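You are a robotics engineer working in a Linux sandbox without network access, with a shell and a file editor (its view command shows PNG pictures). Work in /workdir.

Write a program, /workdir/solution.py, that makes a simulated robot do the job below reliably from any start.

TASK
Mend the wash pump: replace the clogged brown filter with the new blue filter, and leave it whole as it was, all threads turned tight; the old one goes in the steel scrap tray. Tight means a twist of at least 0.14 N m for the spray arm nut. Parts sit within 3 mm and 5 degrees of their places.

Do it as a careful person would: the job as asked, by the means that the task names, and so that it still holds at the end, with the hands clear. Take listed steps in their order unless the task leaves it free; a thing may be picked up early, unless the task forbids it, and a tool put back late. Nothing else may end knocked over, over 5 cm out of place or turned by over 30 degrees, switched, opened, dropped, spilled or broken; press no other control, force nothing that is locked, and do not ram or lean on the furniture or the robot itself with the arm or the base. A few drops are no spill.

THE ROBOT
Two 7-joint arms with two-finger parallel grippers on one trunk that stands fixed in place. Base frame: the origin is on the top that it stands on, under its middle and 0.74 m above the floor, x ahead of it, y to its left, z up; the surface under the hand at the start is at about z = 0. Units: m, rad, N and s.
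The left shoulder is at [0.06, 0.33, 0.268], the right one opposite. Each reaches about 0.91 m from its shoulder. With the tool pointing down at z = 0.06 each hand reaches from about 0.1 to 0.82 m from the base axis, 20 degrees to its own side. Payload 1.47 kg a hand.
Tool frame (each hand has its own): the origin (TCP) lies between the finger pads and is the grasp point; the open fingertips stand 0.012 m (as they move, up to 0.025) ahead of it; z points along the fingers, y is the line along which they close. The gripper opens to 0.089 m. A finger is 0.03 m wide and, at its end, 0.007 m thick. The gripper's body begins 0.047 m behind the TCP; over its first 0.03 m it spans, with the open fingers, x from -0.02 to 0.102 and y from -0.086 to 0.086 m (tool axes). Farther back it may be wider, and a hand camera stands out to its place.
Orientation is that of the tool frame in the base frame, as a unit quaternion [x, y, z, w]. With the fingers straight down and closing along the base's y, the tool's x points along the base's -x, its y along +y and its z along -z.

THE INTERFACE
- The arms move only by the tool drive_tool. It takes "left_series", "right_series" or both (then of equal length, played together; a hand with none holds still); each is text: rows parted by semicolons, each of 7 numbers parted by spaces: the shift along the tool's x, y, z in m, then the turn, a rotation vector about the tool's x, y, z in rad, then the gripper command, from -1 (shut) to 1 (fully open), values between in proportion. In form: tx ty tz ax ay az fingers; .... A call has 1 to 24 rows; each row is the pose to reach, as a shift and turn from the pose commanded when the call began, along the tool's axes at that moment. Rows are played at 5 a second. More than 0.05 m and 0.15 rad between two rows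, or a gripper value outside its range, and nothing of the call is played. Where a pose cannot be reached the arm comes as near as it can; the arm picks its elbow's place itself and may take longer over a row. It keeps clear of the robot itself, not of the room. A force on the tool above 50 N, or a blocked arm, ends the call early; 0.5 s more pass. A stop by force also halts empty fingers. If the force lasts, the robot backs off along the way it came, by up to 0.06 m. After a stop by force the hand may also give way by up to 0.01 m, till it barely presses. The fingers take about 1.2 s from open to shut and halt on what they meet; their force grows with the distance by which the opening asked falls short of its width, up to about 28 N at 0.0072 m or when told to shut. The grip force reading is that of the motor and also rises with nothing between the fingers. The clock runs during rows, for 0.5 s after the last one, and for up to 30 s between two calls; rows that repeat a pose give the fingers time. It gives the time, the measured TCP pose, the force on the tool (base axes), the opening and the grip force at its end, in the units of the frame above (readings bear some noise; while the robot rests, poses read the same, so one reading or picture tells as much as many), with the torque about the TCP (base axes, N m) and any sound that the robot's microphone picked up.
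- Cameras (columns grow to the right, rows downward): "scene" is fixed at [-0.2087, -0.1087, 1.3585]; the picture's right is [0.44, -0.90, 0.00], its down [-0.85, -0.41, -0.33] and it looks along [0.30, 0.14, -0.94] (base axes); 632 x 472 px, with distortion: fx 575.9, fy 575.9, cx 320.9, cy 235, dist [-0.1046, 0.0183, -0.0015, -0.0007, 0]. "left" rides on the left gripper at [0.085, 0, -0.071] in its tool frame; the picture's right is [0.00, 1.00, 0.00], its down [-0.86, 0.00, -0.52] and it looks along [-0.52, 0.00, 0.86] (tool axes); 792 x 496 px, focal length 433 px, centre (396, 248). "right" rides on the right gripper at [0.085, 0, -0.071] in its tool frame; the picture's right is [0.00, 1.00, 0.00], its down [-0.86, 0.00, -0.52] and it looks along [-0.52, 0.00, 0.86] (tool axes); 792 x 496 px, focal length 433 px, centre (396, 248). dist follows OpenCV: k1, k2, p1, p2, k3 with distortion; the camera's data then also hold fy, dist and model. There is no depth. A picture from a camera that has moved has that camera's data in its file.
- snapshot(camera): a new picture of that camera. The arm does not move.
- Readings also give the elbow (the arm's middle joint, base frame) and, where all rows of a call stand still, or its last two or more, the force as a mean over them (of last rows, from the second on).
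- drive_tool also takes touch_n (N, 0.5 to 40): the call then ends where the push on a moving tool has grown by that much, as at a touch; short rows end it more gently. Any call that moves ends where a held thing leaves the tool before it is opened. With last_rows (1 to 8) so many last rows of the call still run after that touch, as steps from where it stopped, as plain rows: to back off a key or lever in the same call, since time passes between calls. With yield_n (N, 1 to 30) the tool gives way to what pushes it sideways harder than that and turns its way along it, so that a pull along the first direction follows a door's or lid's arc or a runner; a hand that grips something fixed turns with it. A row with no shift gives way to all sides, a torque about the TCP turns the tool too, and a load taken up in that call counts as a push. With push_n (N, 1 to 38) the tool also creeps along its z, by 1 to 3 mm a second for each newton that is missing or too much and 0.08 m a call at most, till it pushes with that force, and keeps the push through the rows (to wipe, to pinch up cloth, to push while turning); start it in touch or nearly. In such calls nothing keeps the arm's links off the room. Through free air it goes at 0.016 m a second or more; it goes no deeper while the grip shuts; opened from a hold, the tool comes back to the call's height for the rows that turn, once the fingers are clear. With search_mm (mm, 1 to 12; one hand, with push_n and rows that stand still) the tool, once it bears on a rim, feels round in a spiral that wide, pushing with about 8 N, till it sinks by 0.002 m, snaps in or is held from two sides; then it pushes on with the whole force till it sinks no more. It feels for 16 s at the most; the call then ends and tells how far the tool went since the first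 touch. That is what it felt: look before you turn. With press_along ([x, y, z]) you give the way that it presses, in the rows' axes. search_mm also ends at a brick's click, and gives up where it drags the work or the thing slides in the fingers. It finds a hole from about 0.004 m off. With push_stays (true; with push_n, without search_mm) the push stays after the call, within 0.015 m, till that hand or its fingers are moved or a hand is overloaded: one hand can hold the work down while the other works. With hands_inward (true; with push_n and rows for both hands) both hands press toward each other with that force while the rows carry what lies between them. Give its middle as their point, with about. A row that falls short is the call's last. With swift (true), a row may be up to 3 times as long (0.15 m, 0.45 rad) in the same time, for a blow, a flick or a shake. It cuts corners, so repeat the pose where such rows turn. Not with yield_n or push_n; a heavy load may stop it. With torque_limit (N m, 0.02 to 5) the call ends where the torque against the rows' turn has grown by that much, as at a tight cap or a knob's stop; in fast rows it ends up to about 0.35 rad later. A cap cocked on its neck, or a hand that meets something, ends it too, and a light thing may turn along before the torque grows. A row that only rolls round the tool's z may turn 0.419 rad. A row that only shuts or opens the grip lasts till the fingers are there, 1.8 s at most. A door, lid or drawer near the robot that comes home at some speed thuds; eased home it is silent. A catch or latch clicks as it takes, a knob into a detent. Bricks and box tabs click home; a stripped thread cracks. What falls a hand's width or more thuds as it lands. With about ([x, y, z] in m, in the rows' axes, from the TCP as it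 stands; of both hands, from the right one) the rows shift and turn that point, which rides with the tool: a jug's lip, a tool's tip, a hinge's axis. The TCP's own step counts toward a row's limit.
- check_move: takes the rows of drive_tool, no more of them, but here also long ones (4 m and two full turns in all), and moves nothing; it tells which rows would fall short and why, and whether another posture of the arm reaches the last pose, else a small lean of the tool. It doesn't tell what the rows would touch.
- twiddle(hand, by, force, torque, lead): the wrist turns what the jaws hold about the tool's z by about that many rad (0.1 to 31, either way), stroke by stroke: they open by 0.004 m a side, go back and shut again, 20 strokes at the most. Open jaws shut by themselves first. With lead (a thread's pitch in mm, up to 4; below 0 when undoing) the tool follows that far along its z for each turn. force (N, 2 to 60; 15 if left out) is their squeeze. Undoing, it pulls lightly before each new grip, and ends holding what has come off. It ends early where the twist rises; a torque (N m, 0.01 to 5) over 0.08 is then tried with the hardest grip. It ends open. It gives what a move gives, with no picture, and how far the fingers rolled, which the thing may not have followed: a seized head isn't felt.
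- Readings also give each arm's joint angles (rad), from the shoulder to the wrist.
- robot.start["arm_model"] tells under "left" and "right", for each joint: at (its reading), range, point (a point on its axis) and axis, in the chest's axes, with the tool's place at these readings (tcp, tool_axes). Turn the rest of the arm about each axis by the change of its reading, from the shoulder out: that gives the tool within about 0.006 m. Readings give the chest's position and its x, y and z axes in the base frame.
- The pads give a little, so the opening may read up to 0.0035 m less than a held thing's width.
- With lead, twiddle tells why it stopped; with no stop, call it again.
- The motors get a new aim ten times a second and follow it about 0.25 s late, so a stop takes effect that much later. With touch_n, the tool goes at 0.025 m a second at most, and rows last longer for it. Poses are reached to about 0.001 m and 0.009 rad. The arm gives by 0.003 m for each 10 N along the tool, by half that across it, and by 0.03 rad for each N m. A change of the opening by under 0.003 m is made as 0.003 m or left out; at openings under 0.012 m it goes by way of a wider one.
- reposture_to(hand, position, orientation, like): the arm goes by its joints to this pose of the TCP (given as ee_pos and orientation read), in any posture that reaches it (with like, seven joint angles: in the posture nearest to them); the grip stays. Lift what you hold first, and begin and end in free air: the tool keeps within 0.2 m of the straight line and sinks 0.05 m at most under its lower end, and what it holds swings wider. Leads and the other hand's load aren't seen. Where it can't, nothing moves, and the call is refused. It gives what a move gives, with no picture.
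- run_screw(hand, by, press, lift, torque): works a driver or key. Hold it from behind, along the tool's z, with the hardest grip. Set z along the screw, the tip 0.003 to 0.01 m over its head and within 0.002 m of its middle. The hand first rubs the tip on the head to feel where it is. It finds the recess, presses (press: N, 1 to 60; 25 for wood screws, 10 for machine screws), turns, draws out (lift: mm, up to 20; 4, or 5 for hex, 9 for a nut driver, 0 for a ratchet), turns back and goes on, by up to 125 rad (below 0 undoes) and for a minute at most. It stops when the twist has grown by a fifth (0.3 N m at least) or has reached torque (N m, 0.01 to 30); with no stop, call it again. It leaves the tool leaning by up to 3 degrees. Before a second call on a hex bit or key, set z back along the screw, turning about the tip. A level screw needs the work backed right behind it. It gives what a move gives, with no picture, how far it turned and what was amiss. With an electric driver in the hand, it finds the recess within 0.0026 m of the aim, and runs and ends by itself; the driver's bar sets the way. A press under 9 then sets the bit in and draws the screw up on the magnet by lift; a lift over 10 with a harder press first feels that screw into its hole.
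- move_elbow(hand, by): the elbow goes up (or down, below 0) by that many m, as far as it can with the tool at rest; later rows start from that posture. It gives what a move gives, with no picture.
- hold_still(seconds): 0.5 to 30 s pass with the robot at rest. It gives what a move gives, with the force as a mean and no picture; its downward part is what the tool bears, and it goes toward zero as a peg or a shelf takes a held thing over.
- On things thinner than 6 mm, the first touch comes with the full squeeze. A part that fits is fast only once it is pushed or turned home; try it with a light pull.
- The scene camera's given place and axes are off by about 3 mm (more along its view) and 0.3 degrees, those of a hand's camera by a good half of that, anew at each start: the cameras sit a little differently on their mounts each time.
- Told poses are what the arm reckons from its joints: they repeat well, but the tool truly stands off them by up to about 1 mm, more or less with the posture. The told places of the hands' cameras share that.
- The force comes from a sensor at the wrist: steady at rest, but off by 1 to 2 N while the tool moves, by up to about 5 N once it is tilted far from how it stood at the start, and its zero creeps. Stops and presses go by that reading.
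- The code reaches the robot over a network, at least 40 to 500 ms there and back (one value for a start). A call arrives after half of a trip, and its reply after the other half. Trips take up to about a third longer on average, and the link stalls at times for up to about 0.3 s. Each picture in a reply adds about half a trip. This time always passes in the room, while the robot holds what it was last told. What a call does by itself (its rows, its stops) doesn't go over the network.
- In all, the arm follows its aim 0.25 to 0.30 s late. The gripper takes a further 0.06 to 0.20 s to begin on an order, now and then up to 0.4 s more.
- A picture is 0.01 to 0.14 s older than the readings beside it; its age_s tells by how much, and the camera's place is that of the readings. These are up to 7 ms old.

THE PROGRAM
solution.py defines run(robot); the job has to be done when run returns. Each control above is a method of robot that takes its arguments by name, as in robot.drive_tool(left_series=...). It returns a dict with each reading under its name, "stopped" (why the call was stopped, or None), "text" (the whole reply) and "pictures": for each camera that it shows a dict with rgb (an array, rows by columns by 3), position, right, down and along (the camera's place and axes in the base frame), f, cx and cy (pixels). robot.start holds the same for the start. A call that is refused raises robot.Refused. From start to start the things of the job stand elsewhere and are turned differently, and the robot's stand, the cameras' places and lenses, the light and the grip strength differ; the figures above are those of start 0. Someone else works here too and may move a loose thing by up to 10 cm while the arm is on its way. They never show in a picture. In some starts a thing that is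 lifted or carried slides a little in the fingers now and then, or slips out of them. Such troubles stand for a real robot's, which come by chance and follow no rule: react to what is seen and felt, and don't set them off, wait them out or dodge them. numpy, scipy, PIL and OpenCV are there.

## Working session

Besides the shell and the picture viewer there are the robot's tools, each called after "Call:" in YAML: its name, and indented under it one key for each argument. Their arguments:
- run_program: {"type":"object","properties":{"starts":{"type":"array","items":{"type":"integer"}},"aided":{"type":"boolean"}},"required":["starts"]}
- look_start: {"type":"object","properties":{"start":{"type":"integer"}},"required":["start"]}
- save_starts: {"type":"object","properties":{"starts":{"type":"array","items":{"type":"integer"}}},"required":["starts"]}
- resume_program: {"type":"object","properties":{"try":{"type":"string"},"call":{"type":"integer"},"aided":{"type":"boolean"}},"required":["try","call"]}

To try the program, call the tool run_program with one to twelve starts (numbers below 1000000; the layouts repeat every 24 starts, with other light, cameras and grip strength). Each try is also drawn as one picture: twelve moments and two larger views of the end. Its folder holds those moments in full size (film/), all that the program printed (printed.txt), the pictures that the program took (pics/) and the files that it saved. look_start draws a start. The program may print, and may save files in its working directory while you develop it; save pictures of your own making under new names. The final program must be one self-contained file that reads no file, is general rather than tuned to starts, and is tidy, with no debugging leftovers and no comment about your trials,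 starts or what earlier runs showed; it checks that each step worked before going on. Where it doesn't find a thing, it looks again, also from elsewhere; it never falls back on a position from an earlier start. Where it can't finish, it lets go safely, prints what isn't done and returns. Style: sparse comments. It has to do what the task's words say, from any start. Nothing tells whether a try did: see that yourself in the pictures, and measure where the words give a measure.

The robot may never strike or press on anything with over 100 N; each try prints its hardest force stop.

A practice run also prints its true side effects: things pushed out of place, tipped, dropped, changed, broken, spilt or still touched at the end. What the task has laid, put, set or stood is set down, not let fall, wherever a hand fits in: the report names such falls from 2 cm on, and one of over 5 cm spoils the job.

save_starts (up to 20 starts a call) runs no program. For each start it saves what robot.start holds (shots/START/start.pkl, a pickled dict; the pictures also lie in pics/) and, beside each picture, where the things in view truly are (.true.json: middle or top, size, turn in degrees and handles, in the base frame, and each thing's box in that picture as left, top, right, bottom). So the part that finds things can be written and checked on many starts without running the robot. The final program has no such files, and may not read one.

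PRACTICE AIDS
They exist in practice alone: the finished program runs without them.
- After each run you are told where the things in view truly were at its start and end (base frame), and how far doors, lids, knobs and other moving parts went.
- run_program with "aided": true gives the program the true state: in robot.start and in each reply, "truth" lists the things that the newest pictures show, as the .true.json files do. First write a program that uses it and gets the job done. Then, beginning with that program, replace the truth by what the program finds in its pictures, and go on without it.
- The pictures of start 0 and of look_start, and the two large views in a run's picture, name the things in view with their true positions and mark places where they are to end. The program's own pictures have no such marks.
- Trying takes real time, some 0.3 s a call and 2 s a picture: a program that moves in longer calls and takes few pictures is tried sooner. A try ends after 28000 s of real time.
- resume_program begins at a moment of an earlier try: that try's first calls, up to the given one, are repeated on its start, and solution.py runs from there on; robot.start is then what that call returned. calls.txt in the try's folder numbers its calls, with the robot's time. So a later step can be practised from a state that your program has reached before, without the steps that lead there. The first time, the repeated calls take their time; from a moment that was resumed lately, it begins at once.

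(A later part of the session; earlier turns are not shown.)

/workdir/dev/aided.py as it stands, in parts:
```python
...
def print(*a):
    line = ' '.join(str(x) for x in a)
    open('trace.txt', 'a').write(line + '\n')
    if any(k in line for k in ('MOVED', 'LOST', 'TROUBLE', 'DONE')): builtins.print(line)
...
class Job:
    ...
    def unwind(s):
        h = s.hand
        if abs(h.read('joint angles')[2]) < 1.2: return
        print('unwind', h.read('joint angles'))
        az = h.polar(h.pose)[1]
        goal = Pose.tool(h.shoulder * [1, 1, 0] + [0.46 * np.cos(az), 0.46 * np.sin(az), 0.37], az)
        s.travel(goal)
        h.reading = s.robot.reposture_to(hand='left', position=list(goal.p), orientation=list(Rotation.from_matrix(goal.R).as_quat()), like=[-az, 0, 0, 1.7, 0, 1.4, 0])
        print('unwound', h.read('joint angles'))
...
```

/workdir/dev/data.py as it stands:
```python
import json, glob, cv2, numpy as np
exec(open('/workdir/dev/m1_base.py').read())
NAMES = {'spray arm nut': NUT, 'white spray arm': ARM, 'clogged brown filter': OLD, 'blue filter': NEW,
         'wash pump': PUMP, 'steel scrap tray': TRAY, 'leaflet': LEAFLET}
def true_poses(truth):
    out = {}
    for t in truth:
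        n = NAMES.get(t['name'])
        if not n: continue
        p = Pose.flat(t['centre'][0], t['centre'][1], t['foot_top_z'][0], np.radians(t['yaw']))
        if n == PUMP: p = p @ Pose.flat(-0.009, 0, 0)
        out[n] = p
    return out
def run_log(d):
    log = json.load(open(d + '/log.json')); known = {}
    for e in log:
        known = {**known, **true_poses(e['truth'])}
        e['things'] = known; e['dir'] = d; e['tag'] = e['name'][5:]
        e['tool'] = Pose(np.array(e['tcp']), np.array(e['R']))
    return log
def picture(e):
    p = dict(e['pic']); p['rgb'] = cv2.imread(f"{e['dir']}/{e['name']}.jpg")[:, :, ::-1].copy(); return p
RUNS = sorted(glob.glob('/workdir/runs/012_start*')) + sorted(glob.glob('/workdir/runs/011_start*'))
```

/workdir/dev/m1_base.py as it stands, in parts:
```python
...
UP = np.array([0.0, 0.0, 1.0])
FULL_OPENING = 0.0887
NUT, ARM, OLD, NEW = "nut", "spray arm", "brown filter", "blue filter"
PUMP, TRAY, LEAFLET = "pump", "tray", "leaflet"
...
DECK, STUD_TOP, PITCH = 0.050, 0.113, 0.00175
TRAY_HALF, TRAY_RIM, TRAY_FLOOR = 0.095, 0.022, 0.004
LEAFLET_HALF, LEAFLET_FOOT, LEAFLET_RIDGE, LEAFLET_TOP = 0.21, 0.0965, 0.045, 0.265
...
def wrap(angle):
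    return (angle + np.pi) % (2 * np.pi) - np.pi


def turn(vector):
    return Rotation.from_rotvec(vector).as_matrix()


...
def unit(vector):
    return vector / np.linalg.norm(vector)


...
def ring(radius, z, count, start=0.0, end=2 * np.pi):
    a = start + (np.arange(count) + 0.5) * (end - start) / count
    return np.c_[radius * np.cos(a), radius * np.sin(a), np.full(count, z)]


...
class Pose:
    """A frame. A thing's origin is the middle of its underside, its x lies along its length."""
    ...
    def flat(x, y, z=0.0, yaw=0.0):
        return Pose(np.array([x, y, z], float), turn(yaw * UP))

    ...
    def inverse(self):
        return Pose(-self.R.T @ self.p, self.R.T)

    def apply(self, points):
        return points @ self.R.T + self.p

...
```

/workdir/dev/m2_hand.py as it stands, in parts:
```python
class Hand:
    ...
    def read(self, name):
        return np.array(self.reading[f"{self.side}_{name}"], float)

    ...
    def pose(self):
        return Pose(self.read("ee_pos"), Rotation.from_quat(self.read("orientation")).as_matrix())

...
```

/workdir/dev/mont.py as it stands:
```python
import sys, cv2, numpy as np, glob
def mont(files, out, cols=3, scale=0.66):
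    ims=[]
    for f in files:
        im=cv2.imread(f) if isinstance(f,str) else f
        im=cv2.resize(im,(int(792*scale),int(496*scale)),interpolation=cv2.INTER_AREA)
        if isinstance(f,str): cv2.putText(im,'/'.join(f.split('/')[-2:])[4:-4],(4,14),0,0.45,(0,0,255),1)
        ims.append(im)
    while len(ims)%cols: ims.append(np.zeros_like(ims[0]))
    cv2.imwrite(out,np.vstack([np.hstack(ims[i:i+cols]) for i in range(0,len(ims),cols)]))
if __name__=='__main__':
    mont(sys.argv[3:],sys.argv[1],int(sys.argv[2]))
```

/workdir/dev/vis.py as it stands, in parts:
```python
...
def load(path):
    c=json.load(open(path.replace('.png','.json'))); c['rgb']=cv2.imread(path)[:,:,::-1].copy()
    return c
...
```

View /tmp/a.png

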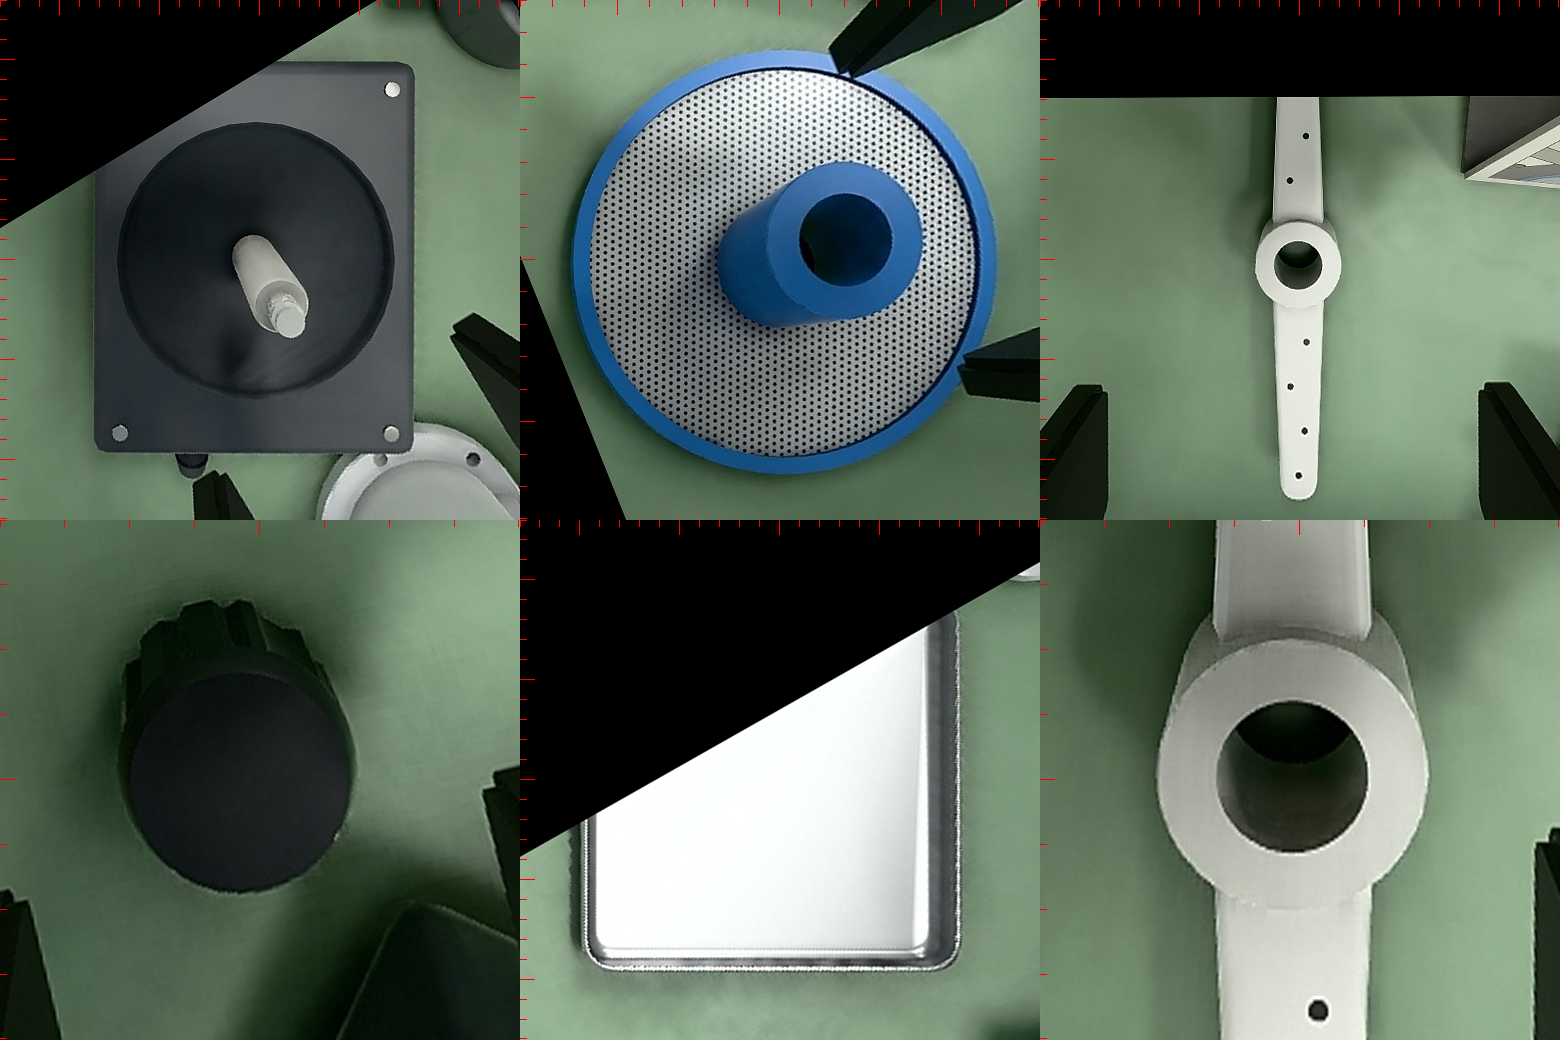

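```bash
cd /workdir/dev; cat > m4_see.py <<'E'
BRIGHT = np.array([1, 1, 1]) / 3
BLUE = np.array([-0.6, 0, 0.6])
NOT_GREEN = np.array([1.0, -2.0, 1.0])


@dataclass(frozen=True)
class Edge:
    """A line on a thing, across which a mix of the log colours rises from outside to inside."""
    points: np.ndarray
    normals: np.ndarray
    colour: np.ndarray
    drop: float = 0.0   # on the side that faces the camera, the outline lies this much lower

    def seen_from(self, eye):
        facing = np.einsum("ij,ij->i", eye - self.points, self.normals) > 0
        return self.points - np.outer(facing, self.drop * UP)


def circle(radius, z, count, colour, drop=0.0, centres=((0, 0),)):
    points = np.vstack([ring(radius, z, count) + [x, y, 0] for x, y in centres])
    return Edge(points, np.tile(ring(1, 0, count), (len(centres), 1)), colour, drop)


def lines(segments, count, colour, drop=0.0):
    """Straight edges, each with the inside on its left as seen from above."""
    t = (np.arange(count)[:, None] + 0.5) / count
    ends = np.array(segments, float)
    normals = [unit(np.cross(b - a, UP)) for a, b in ends]
    return Edge(np.vstack([a + t * (b - a) for a, b in ends]), np.repeat(normals, count, axis=0), colour, drop)


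def both_ways(*segments):
    return [*segments, *(np.multiply(segment, [-1, -1, 1]) for segment in segments)]


def rectangle(x, y, z, corner):
    return both_ways([(x, corner - y, z), (x, y - corner, z)], [(x - corner, y, z), (corner - x, y, z)])


def filter_edges(colour):
    return [circle(0.065, 0.005, 48, colour, 0.004), circle(0.060, 0.005, 32, -colour),
            circle(0.020, 0.030, 20, colour, 0.027)]


def leaflet_edges():
    w, foot, ridge, top = LEAFLET_HALF, -LEAFLET_FOOT, LEAFLET_RIDGE, LEAFLET_TOP
    edges = [lines([[(-w, foot, 0), (w, foot, 0)]], 30, NOT_GREEN)]
    for z in (0.02, 0.06, 0.10):
        y = foot + (ridge - foot) * z / top
        step = 0.02 * np.array([0, (ridge - foot) / top, 1])
        edges.append(lines([[[w, y, z] - step, [w, y, z] + step], [[-w, y, z] + step, [-w, y, z] - step]], 4, NOT_GREEN))
    return edges


SCREWS = [(x, y) for x in (-0.086, 0.086) for y in (-0.068, 0.068)]
EDGES = {
    NUT: [circle(0.017, 0.020, 32, -BRIGHT, 0.020)],
    ARM: [lines(both_ways([(0.022, -0.012, 0.014), (0.115, -0.009, 0.014)],
                          [(0.115, 0.009, 0.014), (0.022, 0.012, 0.014)]), 12, BRIGHT),
          circle(0.021, 0.022, 24, BRIGHT, 0.022), circle(0.0116, 0.022, 20, -BRIGHT)],
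    OLD: filter_edges(-BLUE),
    NEW: filter_edges(BLUE),
    PUMP: [lines(rectangle(0.0975, 0.080, 0.048, 0.01), 12, -BRIGHT, 0.048),
           circle(0.004, 0.051, 8, BRIGHT, centres=SCREWS), circle(0.069, DECK, 32, -BRIGHT)],
    TRAY: [lines(rectangle(TRAY_HALF, TRAY_HALF, TRAY_RIM, 0.012), 16, NOT_GREEN)],
    LEAFLET: leaflet_edges(),
}


def cylinder(radius, z0, z1):
    return np.vstack([ring(radius, z0, 16), ring(radius, z1, 16)])


def box(xs, ys, zs):
    return np.array([(x, y, z) for x in xs for y in ys for z in zs], float)


FILTER_SOLIDS = [cylinder(0.065, 0, 0.005), cylinder(0.020, 0, 0.030)]
SOLIDS = {
    NUT: [cylinder(0.019, 0, 0.020)],
    ARM: [cylinder(0.021, 0, 0.022), box((-0.12, 0.12), (-0.012, 0.012), (0.005, 0.016))],
    OLD: FILTER_SOLIDS,
    NEW: FILTER_SOLIDS,
    PUMP: [box((-0.097, 0.097), (-0.08, 0.08), (0, 0.045)), cylinder(0.007, 0, STUD_TOP)],
    TRAY: [],
    LEAFLET: [np.array([(x, y, z) for x in (-LEAFLET_HALF, LEAFLET_HALF)
                        for y, z in ((-LEAFLET_FOOT, 0), (LEAFLET_RIDGE, LEAFLET_TOP), (LEAFLET_FOOT, 0))])],
}


def finger_solids(opening):
    half = opening / 2
    reach = 0.024 - 0.012 * (opening / FULL_OPENING) ** 2
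    return [np.vstack([box((-0.016, 0.016), (side * half, side * (half + 0.009)), [reach]),
                       box((-0.018, 0.018), (side * half, side * (half + 0.026)), [-0.035])]) for side in (-1, 1)]


def nudged(pose, step):
    return Pose(pose.p + step[:3], turn(step[3:]) @ pose.R)


class View:
    """A picture of a hand's camera. The solids (convex point sets) are what rides with that hand."""

    def __init__(self, picture, solids=(), mount=np.zeros(6)):
        self.image = np.log(cv2.GaussianBlur(picture["rgb"].astype(np.float32), (0, 0), 0.8) + 25)
        axes = Rotation.from_matrix(np.column_stack([picture[k] for k in ("right", "down", "along")]))
        self.told = Pose(np.array(picture["position"], float), axes.as_matrix())
        self.f, self.centre = picture["f"], np.array([picture["cx"], picture["cy"]])
        self.solids = list(solids)
        self.set_mount(mount)

    def set_mount(self, mount):
        self.camera = self.told @ Pose(mount[:3], turn(mount[3:]))

    def project(self, points):
        q = (points - self.camera.p) @ self.camera.R
        return self.f * q[..., :2] / np.maximum(q[..., 2:], 0.005) + self.centre

    def clear(self, solids, z):
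        """The pixels in which none of the solids hides what lies at height z."""
        mask = np.zeros(self.image.shape[:2], np.float32)
        mask[4:-4, 4:-4] = 1
        for points in (*solids, *self.solids):
            if points[:, 2].max() > z + 0.002:
                above = np.c_[points[:, :2], np.maximum(points[:, 2], z)]
                cv2.fillConvexPoly(mask, cv2.convexHull(self.project(above).astype(np.int32)), 0)
        return cv2.erode(mask, np.ones((5, 5), np.uint8))

    @staticmethod
    def sample(image, pixels, border=cv2.BORDER_CONSTANT):
        return cv2.remap(image, pixels.astype(np.float32), None, cv2.INTER_LINEAR, borderMode=border)

    def slopes(self, edge, z, grid, cell, solids):
        """Squashed colour gradients on a level grid, and where that grid is seen."""
        distance = max(self.camera.p[2] - z, 0.05)
        feature = cv2.GaussianBlur(self.image @ edge.colour.astype(np.float32), (0, 0), 0.35 * cell * self.f / distance)
        field, seen = np.zeros(grid.shape[:2] + (2,), np.float32), np.zeros(grid.shape[:2], np.float32)
        for level, side in ((z, 1), (z - edge.drop, -1)) if edge.drop else ((z, 0),):
            pixels = self.project(grid + level * UP)
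            clear = self.sample(self.clear(solids, level), pixels) > 0.99
            slope = np.dstack(np.gradient(self.sample(feature, pixels, cv2.BORDER_REPLICATE)))
            valid = clear & (side * np.einsum("ijk,ijk->ij", slope, (self.camera.p - grid)[..., :2]) >= 0)
            field += slope * (valid / (np.linalg.norm(slope, axis=2) + 0.06))[..., None]
            seen = np.maximum(seen, clear)
        return field, seen

    def match(self, edges, pose, solids, reach):
        """For the visible edge points: their place on the thing, the pixel found, the normal and the strength."""
        found, eye = [], pose.inverse().apply(self.camera.p)
        for edge in edges:
            local = edge.seen_from(eye)
            points = pose.apply(local)
            pixels = self.project(points)
            tangent = self.project(pose.apply(local + 1e-4 * np.cross(UP, edge.normals))) - pixels
            tangent /= np.linalg.norm(tangent, axis=1, keepdims=True) + 1e-12
            normal = np.c_[-tangent[:, 1], tangent[:, 0]]
            span = int(np.clip(reach * self.f / np.linalg.norm(eye), 2, 30)) + 1
            steps = np.arange(-span - 1, span + 2)
            line = pixels[:, None] + steps[:, None] * normal[:, None]
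            profile = sum(self.sample(self.image, line + k * tangent[:, None]) for k in (-1.5, 0, 1.5)) @ edge.colour / 3
            rise = profile[:, :-2] - profile[:, 2:]
            peak = (rise[:, 1:-1] >= rise[:, :-2]) & (rise[:, 1:-1] > rise[:, 2:])
            worth = np.tanh(rise[:, 1:-1] / 0.3) * peak * (1 - 0.5 * (steps[2:-2] / span) ** 2)
            best = worth.argmax(axis=1) + 1
            a, b, c = (rise[np.arange(len(best)), best + k] for k in (-1, 0, 1))
            offset = steps[best + 1] + np.clip(0.5 * (a - c) / np.minimum(a - 2 * b + c, -1e-9), -0.5, 0.5)
            strength = np.clip((b - 0.03) / 0.09, 0, 1) * (worth.max(axis=1) > 0)
            seen = self.sample(self.clear(solids, points[:, 2].max()), pixels[:, None])[:, 0] > 0.99
            found.append(np.c_[local, pixels + offset[:, None] * normal, normal, strength][seen])
        return np.vstack(found)

    def misfit(self, found, pose):
        return np.einsum("ij,ij->i", self.project(pose.apply(found[:, :3])) - found[:, 3:5], found[:, 5:7])


def solve(misfit, weights, x, spread, scale):
    """Robust least squares for x, which is expected within spread of zero. Gives x and its uncertainty."""
    for _ in range(5):
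        r = misfit(x)
        jacobian = np.column_stack([(misfit(x + 1e-6 * e) - r) / 1e-6 for e in np.eye(len(x))])
        weighted = jacobian.T * (weights / (1 + (r / scale) ** 2) ** 2)
        normal = weighted @ jacobian + np.diag(spread ** -2.0)
        x = x - np.linalg.solve(normal, weighted @ r + x / spread ** 2)
    return x, np.sqrt(np.diag(np.linalg.inv(normal)))


@dataclass(frozen=True)
class Sighting:
    pose: Pose
    support: float   # the share of the visible outline that shows an edge where it should
    seen: float      # visible outline, in whole outlines
    doubt: float     # uncertainty of the place, m


FLAT = np.array([0.02, 0.02, 1e-5, 1e-5, 1e-5, 0.3])


def fit(name, pose, views, solids, spread=FLAT, reach=0.005, slack=0.0008):
    """Moves a thing's outline from pose onto the edges in the views."""
    edges, step = EDGES[name], np.zeros(6)
    pixel = np.mean([np.linalg.norm(view.camera.p - pose.p) / view.f for view in views])
    for width in (reach, (reach + slack) / 2, 2 * slack):
        found = [view.match(edges, nudged(pose, step), solids, width) for view in views]
        weights = np.concatenate([f[:, 7] for f in found])

        def misfit(x):
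            moved = nudged(pose, x)
            return np.concatenate([view.misfit(f, moved) for view, f in zip(views, found)])

        step, doubt = solve(misfit, weights, step, spread, max(0.7 * width / pixel, 1.5))
    support = weights @ (abs(misfit(step)) < max(slack / pixel, 1.5)) / (len(weights) + 4)
    return Sighting(nudged(pose, step), support, len(weights) / sum(len(e.points) for e in edges), np.hypot(*doubt[:2]))


SEARCH = {NUT: (0.002, 1), ARM: (0.003, 45), OLD: (0.002, 1), NEW: (0.002, 1),
          PUMP: (0.003, 45), TRAY: (0.004, 30), LEAFLET: (0.008, 90)}


def candidates(name, z, views, solids, low, high, count=4):
    """The likeliest level poses of a thing with its underside at z, between two corners."""
    cell, headings = SEARCH[name]
    half = int(max(np.linalg.norm(edge.points[:, :2], axis=1).max() for edge in EDGES[name]) / cell) + 2
    xs, ys = (np.arange(a - half * cell, b + half * cell, cell) for a, b in zip(low, high))
    grid = np.dstack([*np.meshgrid(xs, ys, indexing="ij"), np.zeros((len(xs), len(ys)))])
    maps = []
    for edge in EDGES[name]:
        fields, seens = zip(*(view.slopes(edge, z + edge.points[:, 2].mean(), grid, cell, solids) for view in views))
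        share = 1 / np.maximum(sum(seens), 1)
        maps.append((*np.moveaxis(sum(fields) * share[..., None], 2, 0), sum(seens) * share))
    best, best_yaw = -1.0, 0.0
    whole = sum(len(edge.points) for edge in EDGES[name])
    for yaw in np.arange(headings) / headings * {LEAFLET: 2, TRAY: 0.5}.get(name, 1) * np.pi:
        spin, sums = turn(yaw * UP), np.zeros((3, len(xs) - 2 * half, len(ys) - 2 * half), np.float32)
        for edge, layers in zip(EDGES[name], maps):
            cells = np.rint(edge.points @ spin.T / cell).astype(int) + half
            for (i, j, _), (nx, ny, _) in zip(cells, edge.normals @ spin.T):
                window = np.s_[i:i + sums.shape[1], j:j + sums.shape[2]]
                for total, layer, factor in zip(sums, layers, (-nx, -ny, 1)):
                    total += np.float32(factor) * layer[window]
        score = (sums[0] + sums[1]) / (sums[2] + 0.5 * whole)
        best_yaw = np.where(score > best, yaw, best_yaw)
        best = np.maximum(best, score)
    peaks = np.argwhere(best >= cv2.dilate(best, np.ones((7, 7), np.uint8)))
    peaks = peaks[np.argsort(-best[tuple(peaks.T)])[:count]]
    return [Pose.flat(xs[i + half], ys[j + half], z, best_yaw[i, j]) for i, j in peaks]
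E
cat > t0.py <<'E'
exec(open('/workdir/dev/data.py').read())
for m in ('m3_plan','m4_see'): exec(open(f'/workdir/dev/{m}.py').read())
import time
np.set_printoptions(suppress=True, precision=1, linewidth=200)
ROBOT=[cylinder(0.05,0,0.28)+[0.06,y,0] for y in (.33,-.33)]+[cylinder(0.064,0,0.015)+[0.06,y,0] for y in (.33,-.33)]+[box((-.04,.08),(-.045,.045),(0,.16))]
def view_of(e, mount=np.zeros(6), held=True):
    s=[e['tool'].apply(p) for p in finger_solids(e['width'])]
    if e['held'] and held: s+=[e['things'][e['held']].apply(p) for p in SOLIDS[e['held']]]
    return View(picture(e), s, mount)
def solids_of(things, skip):
    return ROBOT+[things[n].apply(p) for n in things if n not in skip for p in SOLIDS[n]]
def overlay(e, v, name, pose, solids, im=None, reach=0.002):
    if im is None:
        im=picture(e)['rgb'][:,:,::-1].copy()
        m=v.clear(solids,pose.p[2]+EDGES[name][0].points[0,2]); cs,_=cv2.findContours(m.astype(np.uint8),cv2.RETR_LIST,cv2.CHAIN_APPROX_SIMPLE); cv2.drawContours(im,cs,-1,(255,255,0),1)
    f=v.match(EDGES[name],pose,solids,reach); r=v.misfit(f,pose)
    for row,u,rr in zip(f,v.project(pose.apply(f[:,:3])),r):
        cv2.circle(im,tuple(int(a) for a in u.round()),1,(0,255,0) if row[7]>.5 and abs(rr)<2 else (0,0,255),-1)
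    return im
E
cat > t1.py <<'E'
exec(open('/workdir/dev/t0.py').read())
from mont import mont
L=run_log('/workdir/runs/012_start9')
ims=[]
for tag,k,name in (('bare',0,PUMP),('calib',1,PUMP),('near_blu',0,NEW),('hover_spr',1,ARM),('hover_spr',0,ARM),('near_nut',1,NUT),('survey',5,TRAY),('survey',4,LEAFLET),('over_blu',0,NEW)):
    e=[e for e in L if e['tag']==tag][k]; v=view_of(e,held=e['held']!=name); so=solids_of(e['things'],[name,e['held']])
    t=time.time(); s=fit(name,e['things'][name],[v],so)
    print(tag,name,(s.pose.p-e['things'][name].p)*1000,round(np.degrees(wrap(s.pose.yaw-e['things'][name].yaw)),1),round(s.support,2),round(s.seen,2),round(s.doubt*1000,2),round(time.time()-t,2))
    ims.append(overlay(e,v,name,s.pose,so))
mont(ims,'/tmp/a.png',3,0.8)
E
python t1.py
```

```text
bare pump [2.  0.3 0. ] -0.2 0.71 0.84 0.14 0.01
calib pump [-2.4 -1.3  0. ] -0.3 0.76 0.73 0.17 0.01
near_blu blue filter [-1.5  0.  -0. ] -5.0 0.92 0.94 0.09 0.01
hover_spr spray arm [0.2 0.9 0. ] 0.1 0.66 0.89 0.15 0.01
hover_spr spray arm [ 2.6 -0.7  0. ] -0.2 0.58 0.83 0.17 0.01
near_nut nut [ 3.1  1.4 -0. ] 15.1 0.47 1.0 0.62 0.0
survey tray [4.4 1.  0. ] 0.0 0.9 0.59 0.31 0.01
survey leaflet [ 1.2  0.8 -0. ] -0.3 0.7 0.63 0.66 0.01
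over_blu blue filter [ 1.5  1.9 -0. ] -0.7 0.47 0.77 0.14 0.01
```

View /tmp/a.png

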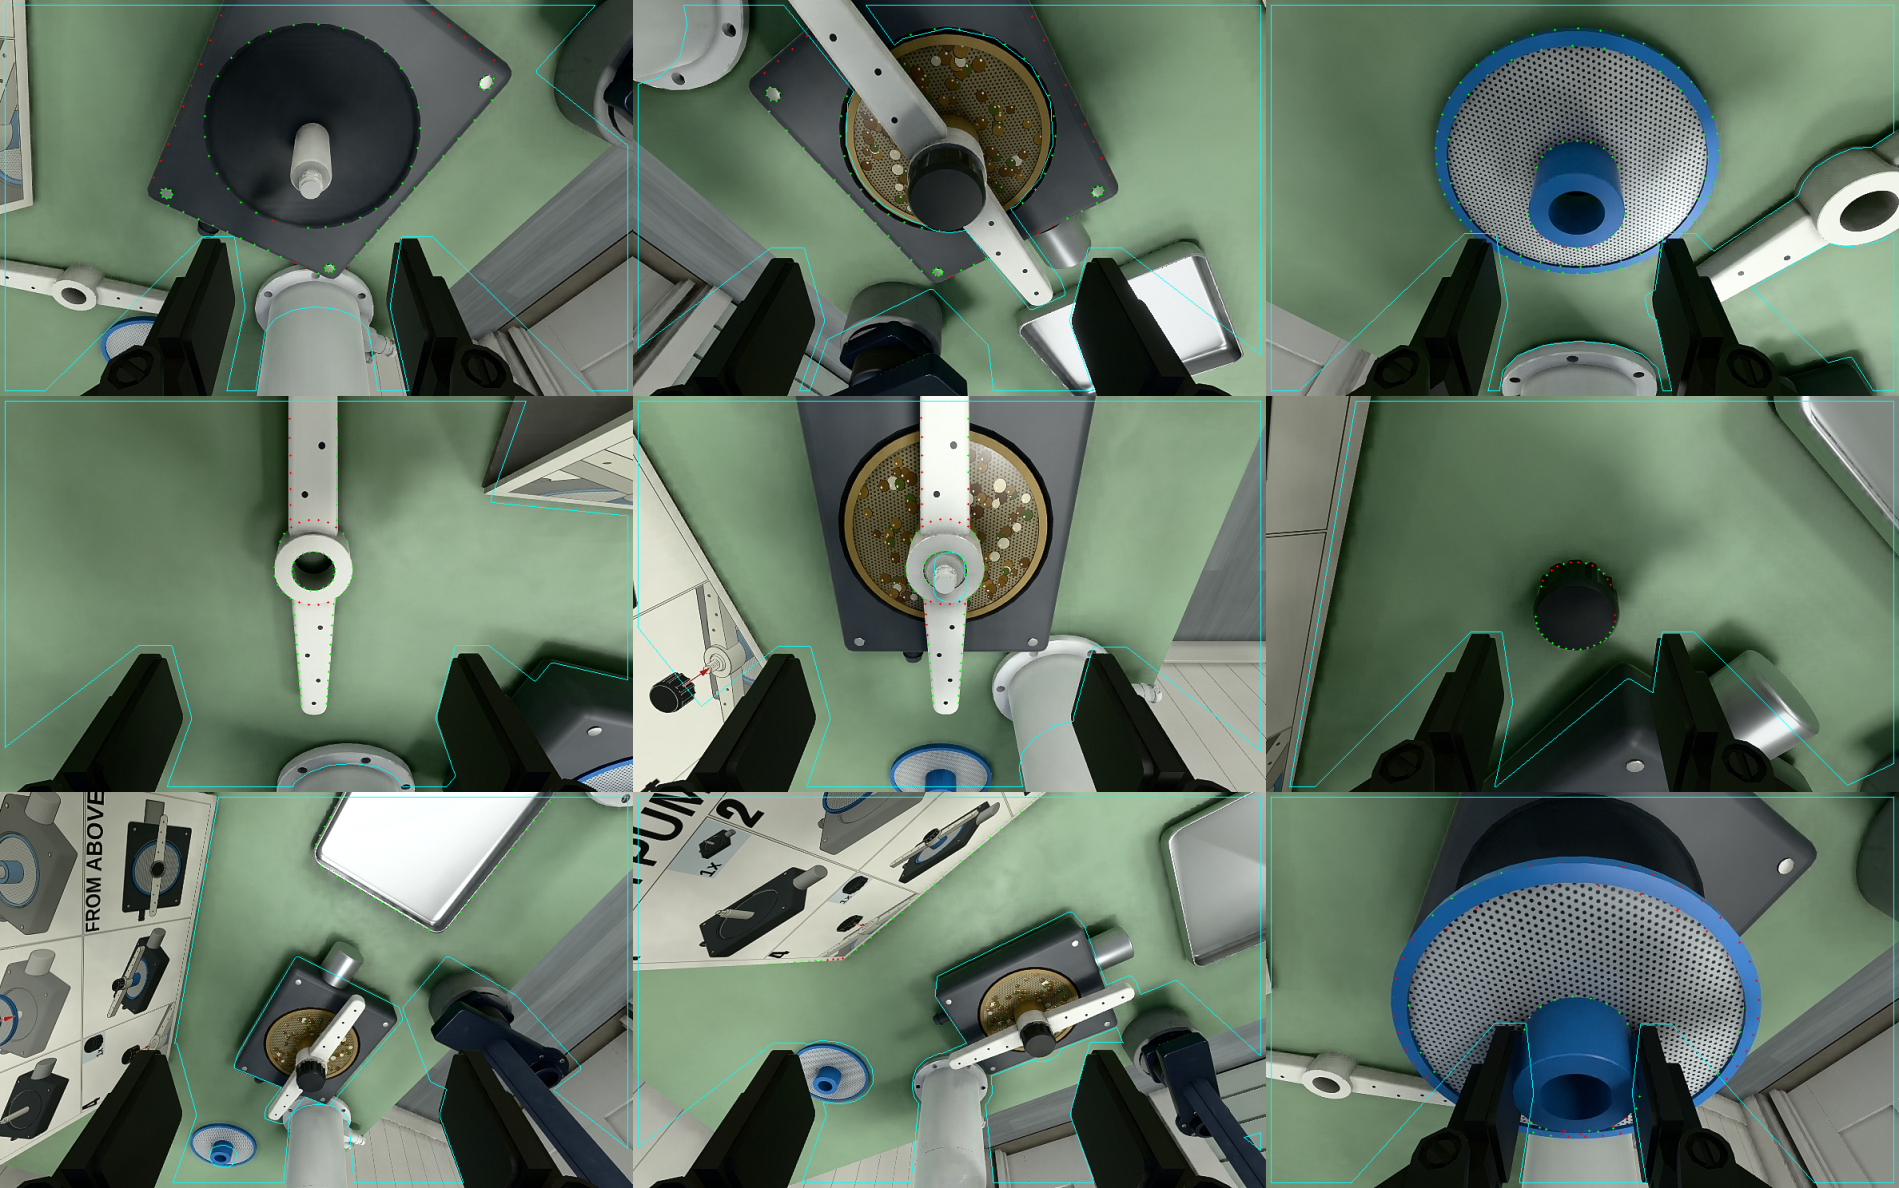

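```bash
cd /workdir/dev; cat > t2.py <<'E'
exec(open('/workdir/dev/t0.py').read())
import scipy.sparse as sp, scipy.sparse.linalg as spl, pickle
rows=[]; idx={}; prior={}
def P(key,s):
    if key not in idx: idx[key]=len(idx); prior[key]=s
    return idx[key]
TAGS={'calib':[PUMP,OLD,ARM,NUT],'bare':[PUMP],'hover_nut':[NUT,PUMP],'near_nut':[NUT],'hover_spr':[ARM],'near_spr':[ARM],'hover_bro':[OLD,PUMP],'near_bro':[OLD],'hover_blu':[NEW],'near_blu':[NEW],'left_spr':[ARM],'left_nut':[NUT],'left_blu':[NEW,PUMP],'left_bro':[TRAY],'survey':[TRAY,PUMP,NEW]}
cols={}
for d in RUNS[:12]:
    for e in run_log(d):
        if e['tag'] not in TAGS or e['cam']!='left': continue
        v=view_of(e)
        for name in TAGS[e['tag']]:
            t=e['things'].get(name)
            if t is None: continue
            so=solids_of(e['things'],[name])
            s=fit(name,t,[v],so)
            if s.seen<0.4 or np.linalg.norm(s.pose.p-t.p)>0.007: continue
            pose=s.pose
            for k,edge in enumerate(EDGES[name]):
                f=v.match([edge],pose,so,0.002)
                if not len(f): continue
                near=np.linalg.norm(f[:,None,:2]-edge.points[None,:,:2],axis=2).argmin(1)
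                nl=edge.normals[near]; facing=f[:,2]<edge.points[near,2]-1e-6
                pix=v.project(pose.apply(f[:,:3]))
                dc=v.sample(v.image,(pix-3*f[:,5:7])[:,None])[:,0]-v.sample(v.image,(pix+3*f[:,5:7])[:,None])[:,0]
                nm=(name,k,'pump' if t.p[2]>0.03 else 'table')
                cols.setdefault(nm,[]).append(np.c_[dc,facing,f[:,7]])
                base=Pose(t.p,pose.R); r=v.misfit(f,base); J=[];C=[]
                for a in range(6):
                    m=np.zeros(6); m[a]=1e-6; v.set_mount(m); J.append((v.misfit(f,base)-r)/1e-6); C.append(np.full(len(f),P((d,'m',a),0.002 if a<3 else 0.004)))
                v.set_mount(np.zeros(6))
                for a in (0,1,2,5):
                    m=np.zeros(6); m[a]=1e-6; j=(v.misfit(f,nudged(base,m))-r)/1e-6
                    J.append(j); C.append(np.full(len(f),P((d,e['name'],name if a==5 else 0,a),0.0004 if a<3 else 0.01)))
                    if a<2: J.append(j); C.append(np.full(len(f),P((d,name,tuple(t.p.round(4)),a),0.0004)))
                nn=NEW if name==OLD else name
                for what,dv in (('r',nl),('z',np.tile(UP,(len(f),1)))):
                    g=f.copy(); g[:,:3]+=1e-6*dv; J.append((v.misfit(g,base)-r)/1e-6)
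                    C.append(np.array([P(('dim',nn,k,bool(fa) and what=='z',what),0.002) for fa in facing]))
                rows.append((np.array(J).T,np.array(C).T,r,f[:,7]))
I=[];Jc=[];V=[];n=0
for J,C,r,w in rows:
    I.append(np.repeat(np.arange(n,n+len(r)),J.shape[1])); Jc.append(C.ravel()); V.append(J.ravel()); n+=len(r)
A=sp.csr_matrix((np.concatenate(V),(np.concatenate(I),np.concatenate(Jc)))); r=np.concatenate([x[2] for x in rows]); w0=np.concatenate([x[3] for x in rows])
pr=np.array([prior[k] for k in idx]); x=np.zeros(len(idx))
for sc in (20,8,4,3,2,2,1.5,1.5):
    w=w0/(1+((r+A@x)/sc)**2)**2/4
    x=spl.spsolve((A.T@sp.diags(w)@A+sp.diags(pr**-2.)).tocsc(),-A.T@(w*r))
print('median px',np.median(abs(r+A@x)[w0>.5]))
for k in sorted(k for k in idx if k[0]=='dim'): print(k[1:],round(x[idx[k]]*1000,2))
M={d:np.array([x[idx[(d,'m',a)]] for a in range(6)]) for d in RUNS[:12]}
for d in M: print(d[-8:],M[d]*1000)
pickle.dump((M,{k:np.vstack(v) for k,v in cols.items()}),open('cal.pkl','wb'))
E
time python t2.py; python - <<'E'
import pickle,numpy as np
np.set_printoptions(suppress=True,precision=2,linewidth=200)
M,cols=pickle.load(open('/workdir/dev/cal.pkl','rb'))
for k in sorted(cols):
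    c=cols[k]
    for fa in (0,1):
        d=c[c[:,3]==fa]
        if len(d)<20: continue
        B=d[:,:3]@np.array([[1/3,1/3,1/3],[-.6,0,.6],[1,-2,1]]).T
        print(k,fa,len(d),'strong %.2f'%(d[:,4]>.5).mean(),'bright',np.percentile(B[:,0],[10,50,90]),'blue',np.percentile(B[:,1],[10,50,90]),'notgreen',np.percentile(B[:,2],[10,50,90]))
E
```

```text
median px 0.40646711468693614
('blue filter', 0, False, 'r') 0.84
('blue filter', 0, False, 'z') 0.5
('blue filter', 0, True, 'z') 1.18
('blue filter', 1, False, 'r') 0.11
('blue filter', 1, False, 'z') -0.95
('blue filter', 2, False, 'r') -0.22
('blue filter', 2, False, 'z') -0.92
('blue filter', 2, True, 'z') 0.96
('nut', 0, False, 'r') 1.14
('nut', 0, False, 'z') -2.73
('nut', 0, True, 'z') -1.6
('pump', 0, False, 'r') 1.01
('pump', 0, False, 'z') -0.82
('pump', 0, True, 'z') 8.42
('pump', 1, False, 'r') -0.2
('pump', 1, False, 'z') 0.07
('pump', 2, False, 'r') -0.25
('pump', 2, False, 'z') 0.88
('spray arm', 0, False, 'r') 0.69
('spray arm', 0, False, 'z') 1.27
('spray arm', 1, False, 'r') 0.18
('spray arm', 1, False, 'z') -0.94
('spray arm', 1, True, 'z') -1.08
('spray arm', 2, False, 'r') 0.02
('spray arm', 2, False, 'z') -0.65
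('tray', 0, False, 'r') 0.2
('tray', 0, False, 'z') -0.85
2_start1 [ 0.1  0.9  0.7  0.8 -0.1  1. ]
_start10 [-1.2 -2.9  0.2 -1.   1.8  2.6]
_start11 [ 0.6 -0.4  0.1  1.5 -0.6  0.5]
_start12 [-0.1  2.4  3.4  0.9 -2.4  0.8]
_start13 [-0.1 -0.   3.3 -0.5  1.3  1.6]
2_start2 [-0.1  0.4 -2.6  0.8  1.7 -1.6]
2_start3 [ 0.6  2.4  0.9 -1.7  2.9  0.2]
2_start4 [ 1.3 -2.3 -3.9 -3.1  2.1 -1.1]
2_start5 [-0.8  1.4 -2.5 -2.5  2.1  0.9]
2_start6 [ 1.  -0.2 -1.5 -0.4  0.4  2.2]
2_start7 [ 1.  -0.5 -0.4 -2.7 -0.3  1.2]
2_start9 [ 1.5 -0.4 -0.2 -0.7  3.9 -0.4]
('blue filter', 0, 'pump') 0 381 strong 0.79 bright [0.27 0.95 1.42] blue [0.03 0.18 0.5 ] notgreen [-0.46 -0.21 -0.02]
('blue filter', 0, 'pump') 1 94 strong 0.77 bright [0.36 1.26 1.73] blue [-0.03  0.07  0.48] notgreen [-0.58 -0.11  0.03]
('blue filter', 0, 'table') 0 1893 strong 0.99 bright [-0.18 -0.07  0.08] blue [0.17 0.36 0.55] notgreen [0.05 0.23 0.32]
('blue filter', 0, 'table') 1 1078 strong 0.97 bright [-0.15  0.05  0.27] blue [0.24 0.42 0.57] notgreen [0.08 0.23 0.32]
('blue filter', 1, 'pump') 0 327 strong 1.00 bright [-0.13  0.18  0.37] blue [-0.64 -0.46 -0.24] notgreen [-0.02  0.14  0.39]
('blue filter', 1, 'table') 0 2010 strong 0.97 bright [0.03 0.31 0.55] blue [-0.54 -0.37 -0.17] notgreen [0.   0.13 0.28]
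('blue filter', 2, 'pump') 0 89 strong 0.80 bright [-0.68 -0.38 -0.08] blue [0.   0.49 0.61] notgreen [-0.29 -0.13  0.01]
('blue filter', 2, 'pump') 1 94 strong 1.00 bright [-0.46 -0.19  0.02] blue [0.27 0.43 0.57] notgreen [-0.34 -0.19 -0.01]
('blue filter', 2, 'table') 0 687 strong 0.97 bright [-0.37 -0.24 -0.06] blue [0.28 0.41 0.55] notgreen [-0.19 -0.05  0.05]
('blue filter', 2, 'table') 1 604 strong 0.99 bright [-0.86 -0.58 -0.17] blue [0.27 0.5  0.62] notgreen [-0.33 -0.16  0.02]
('brown filter', 0, 'pump') 0 1989 strong 0.70 bright [0.32 1.05 1.43] blue [-0.39 -0.19 -0.04] notgreen [-0.41 -0.19 -0.04]
('brown filter', 0, 'pump') 1 673 strong 0.82 bright [0.28 1.24 1.55] blue [-0.38 -0.24 -0.04] notgreen [-0.41 -0.23 -0.04]
('brown filter', 1, 'pump') 0 1732 strong 0.61 bright [-0.47 -0.22  0.18] blue [-0.04  0.09  0.22] notgreen [-0.06  0.05  0.18]
('brown filter', 2, 'pump') 0 182 strong 0.54 bright [-0.43  0.03  0.39] blue [-0.24 -0.11  0.11] notgreen [-0.22 -0.08  0.24]
('brown filter', 2, 'pump') 1 445 strong 0.38 bright [-0.31  0.05  0.36] blue [-0.23 -0.09  0.14] notgreen [-0.29 -0.1   0.1 ]
('nut', 0, 'pump') 0 1265 strong 0.93 bright [-1.08 -0.59  0.05] blue [-0.01  0.09  0.32] notgreen [-0.04  0.06  0.24]
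('nut', 0, 'pump') 1 975 strong 0.88 bright [-0.88 -0.4  -0.01] blue [-0.12 -0.03  0.03] notgreen [-0.2  -0.09 -0.  ]
('nut', 0, 'table') 0 598 strong 0.88 bright [-0.66 -0.35  0.13] blue [-0.04  0.    0.04] notgreen [0.17 0.26 0.38]
('nut', 0, 'table') 1 458 strong 0.91 bright [-0.68 -0.36 -0.01] blue [-0.03  0.01  0.07] notgreen [-0.26 -0.05  0.16]
('pump', 0, 'table') 0 3785 strong 0.79 bright [-0.66 -0.36  0.16] blue [0.01 0.05 0.09] notgreen [0.03 0.24 0.33]
('pump', 0, 'table') 1 544 strong 0.31 bright [-0.2   0.09  0.33] blue [-0.04  0.01  0.07] notgreen [-0.03  0.18  0.37]
('pump', 1, 'table') 0 3129 strong 0.92 bright [0.25 0.59 0.84] blue [-0.06 -0.03  0.  ] notgreen [-0.05 -0.02  0.02]
('pump', 2, 'table') 0 3122 strong 0.90 bright [-1.18 -0.64 -0.  ] blue [-0.32 -0.12  0.1 ] notgreen [-0.22 -0.05  0.05]
('spray arm', 0, 'pump') 0 3424 strong 0.85 bright [0.07 0.44 1.05] blue [-0.02  0.01  0.13] notgreen [-0.01  0.05  0.27]
('spray arm', 0, 'table') 0 1311 strong 0.97 bright [0.35 0.68 1.01] blue [-0.    0.02  0.06] notgreen [0.11 0.25 0.37]
('spray arm', 1, 'pump') 0 578 strong 0.73 bright [-0.09  0.4   0.95] blue [-0.03  0.1   0.38] notgreen [-0.02  0.05  0.31]
('spray arm', 1, 'pump') 1 854 strong 0.55 bright [-0.1   0.24  0.92] blue [-0.01  0.02  0.38] notgreen [-0.02  0.01  0.33]
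('spray arm', 1, 'table') 0 476 strong 0.81 bright [0.03 0.48 0.92] blue [-0.    0.01  0.06] notgreen [-0.    0.25  0.4 ]
('spray arm', 1, 'table') 1 340 strong 0.44 bright [-0.05  0.06  0.58] blue [-0.01 -0.    0.04] notgreen [-0.    0.04  0.36]
('spray arm', 2, 'pump') 0 529 strong 0.98 bright [-0.58 -0.3  -0.11] blue [-0.06 -0.03 -0.01] notgreen [-0.05 -0.02 -0.  ]
('spray arm', 2, 'table') 0 680 strong 1.00 bright [-1.83 -1.04 -0.72] blue [-0.12 -0.04 -0.  ] notgreen [-0.4  -0.17 -0.05]
('tray', 0, 'table') 0 1224 strong 0.87 bright [-0.16  0.3   0.7 ] blue [-0.01  0.02  0.06] notgreen [0.05 0.27 0.41]
real	0m8.822s
user	0m8.727s
sys	0m0.235s
```

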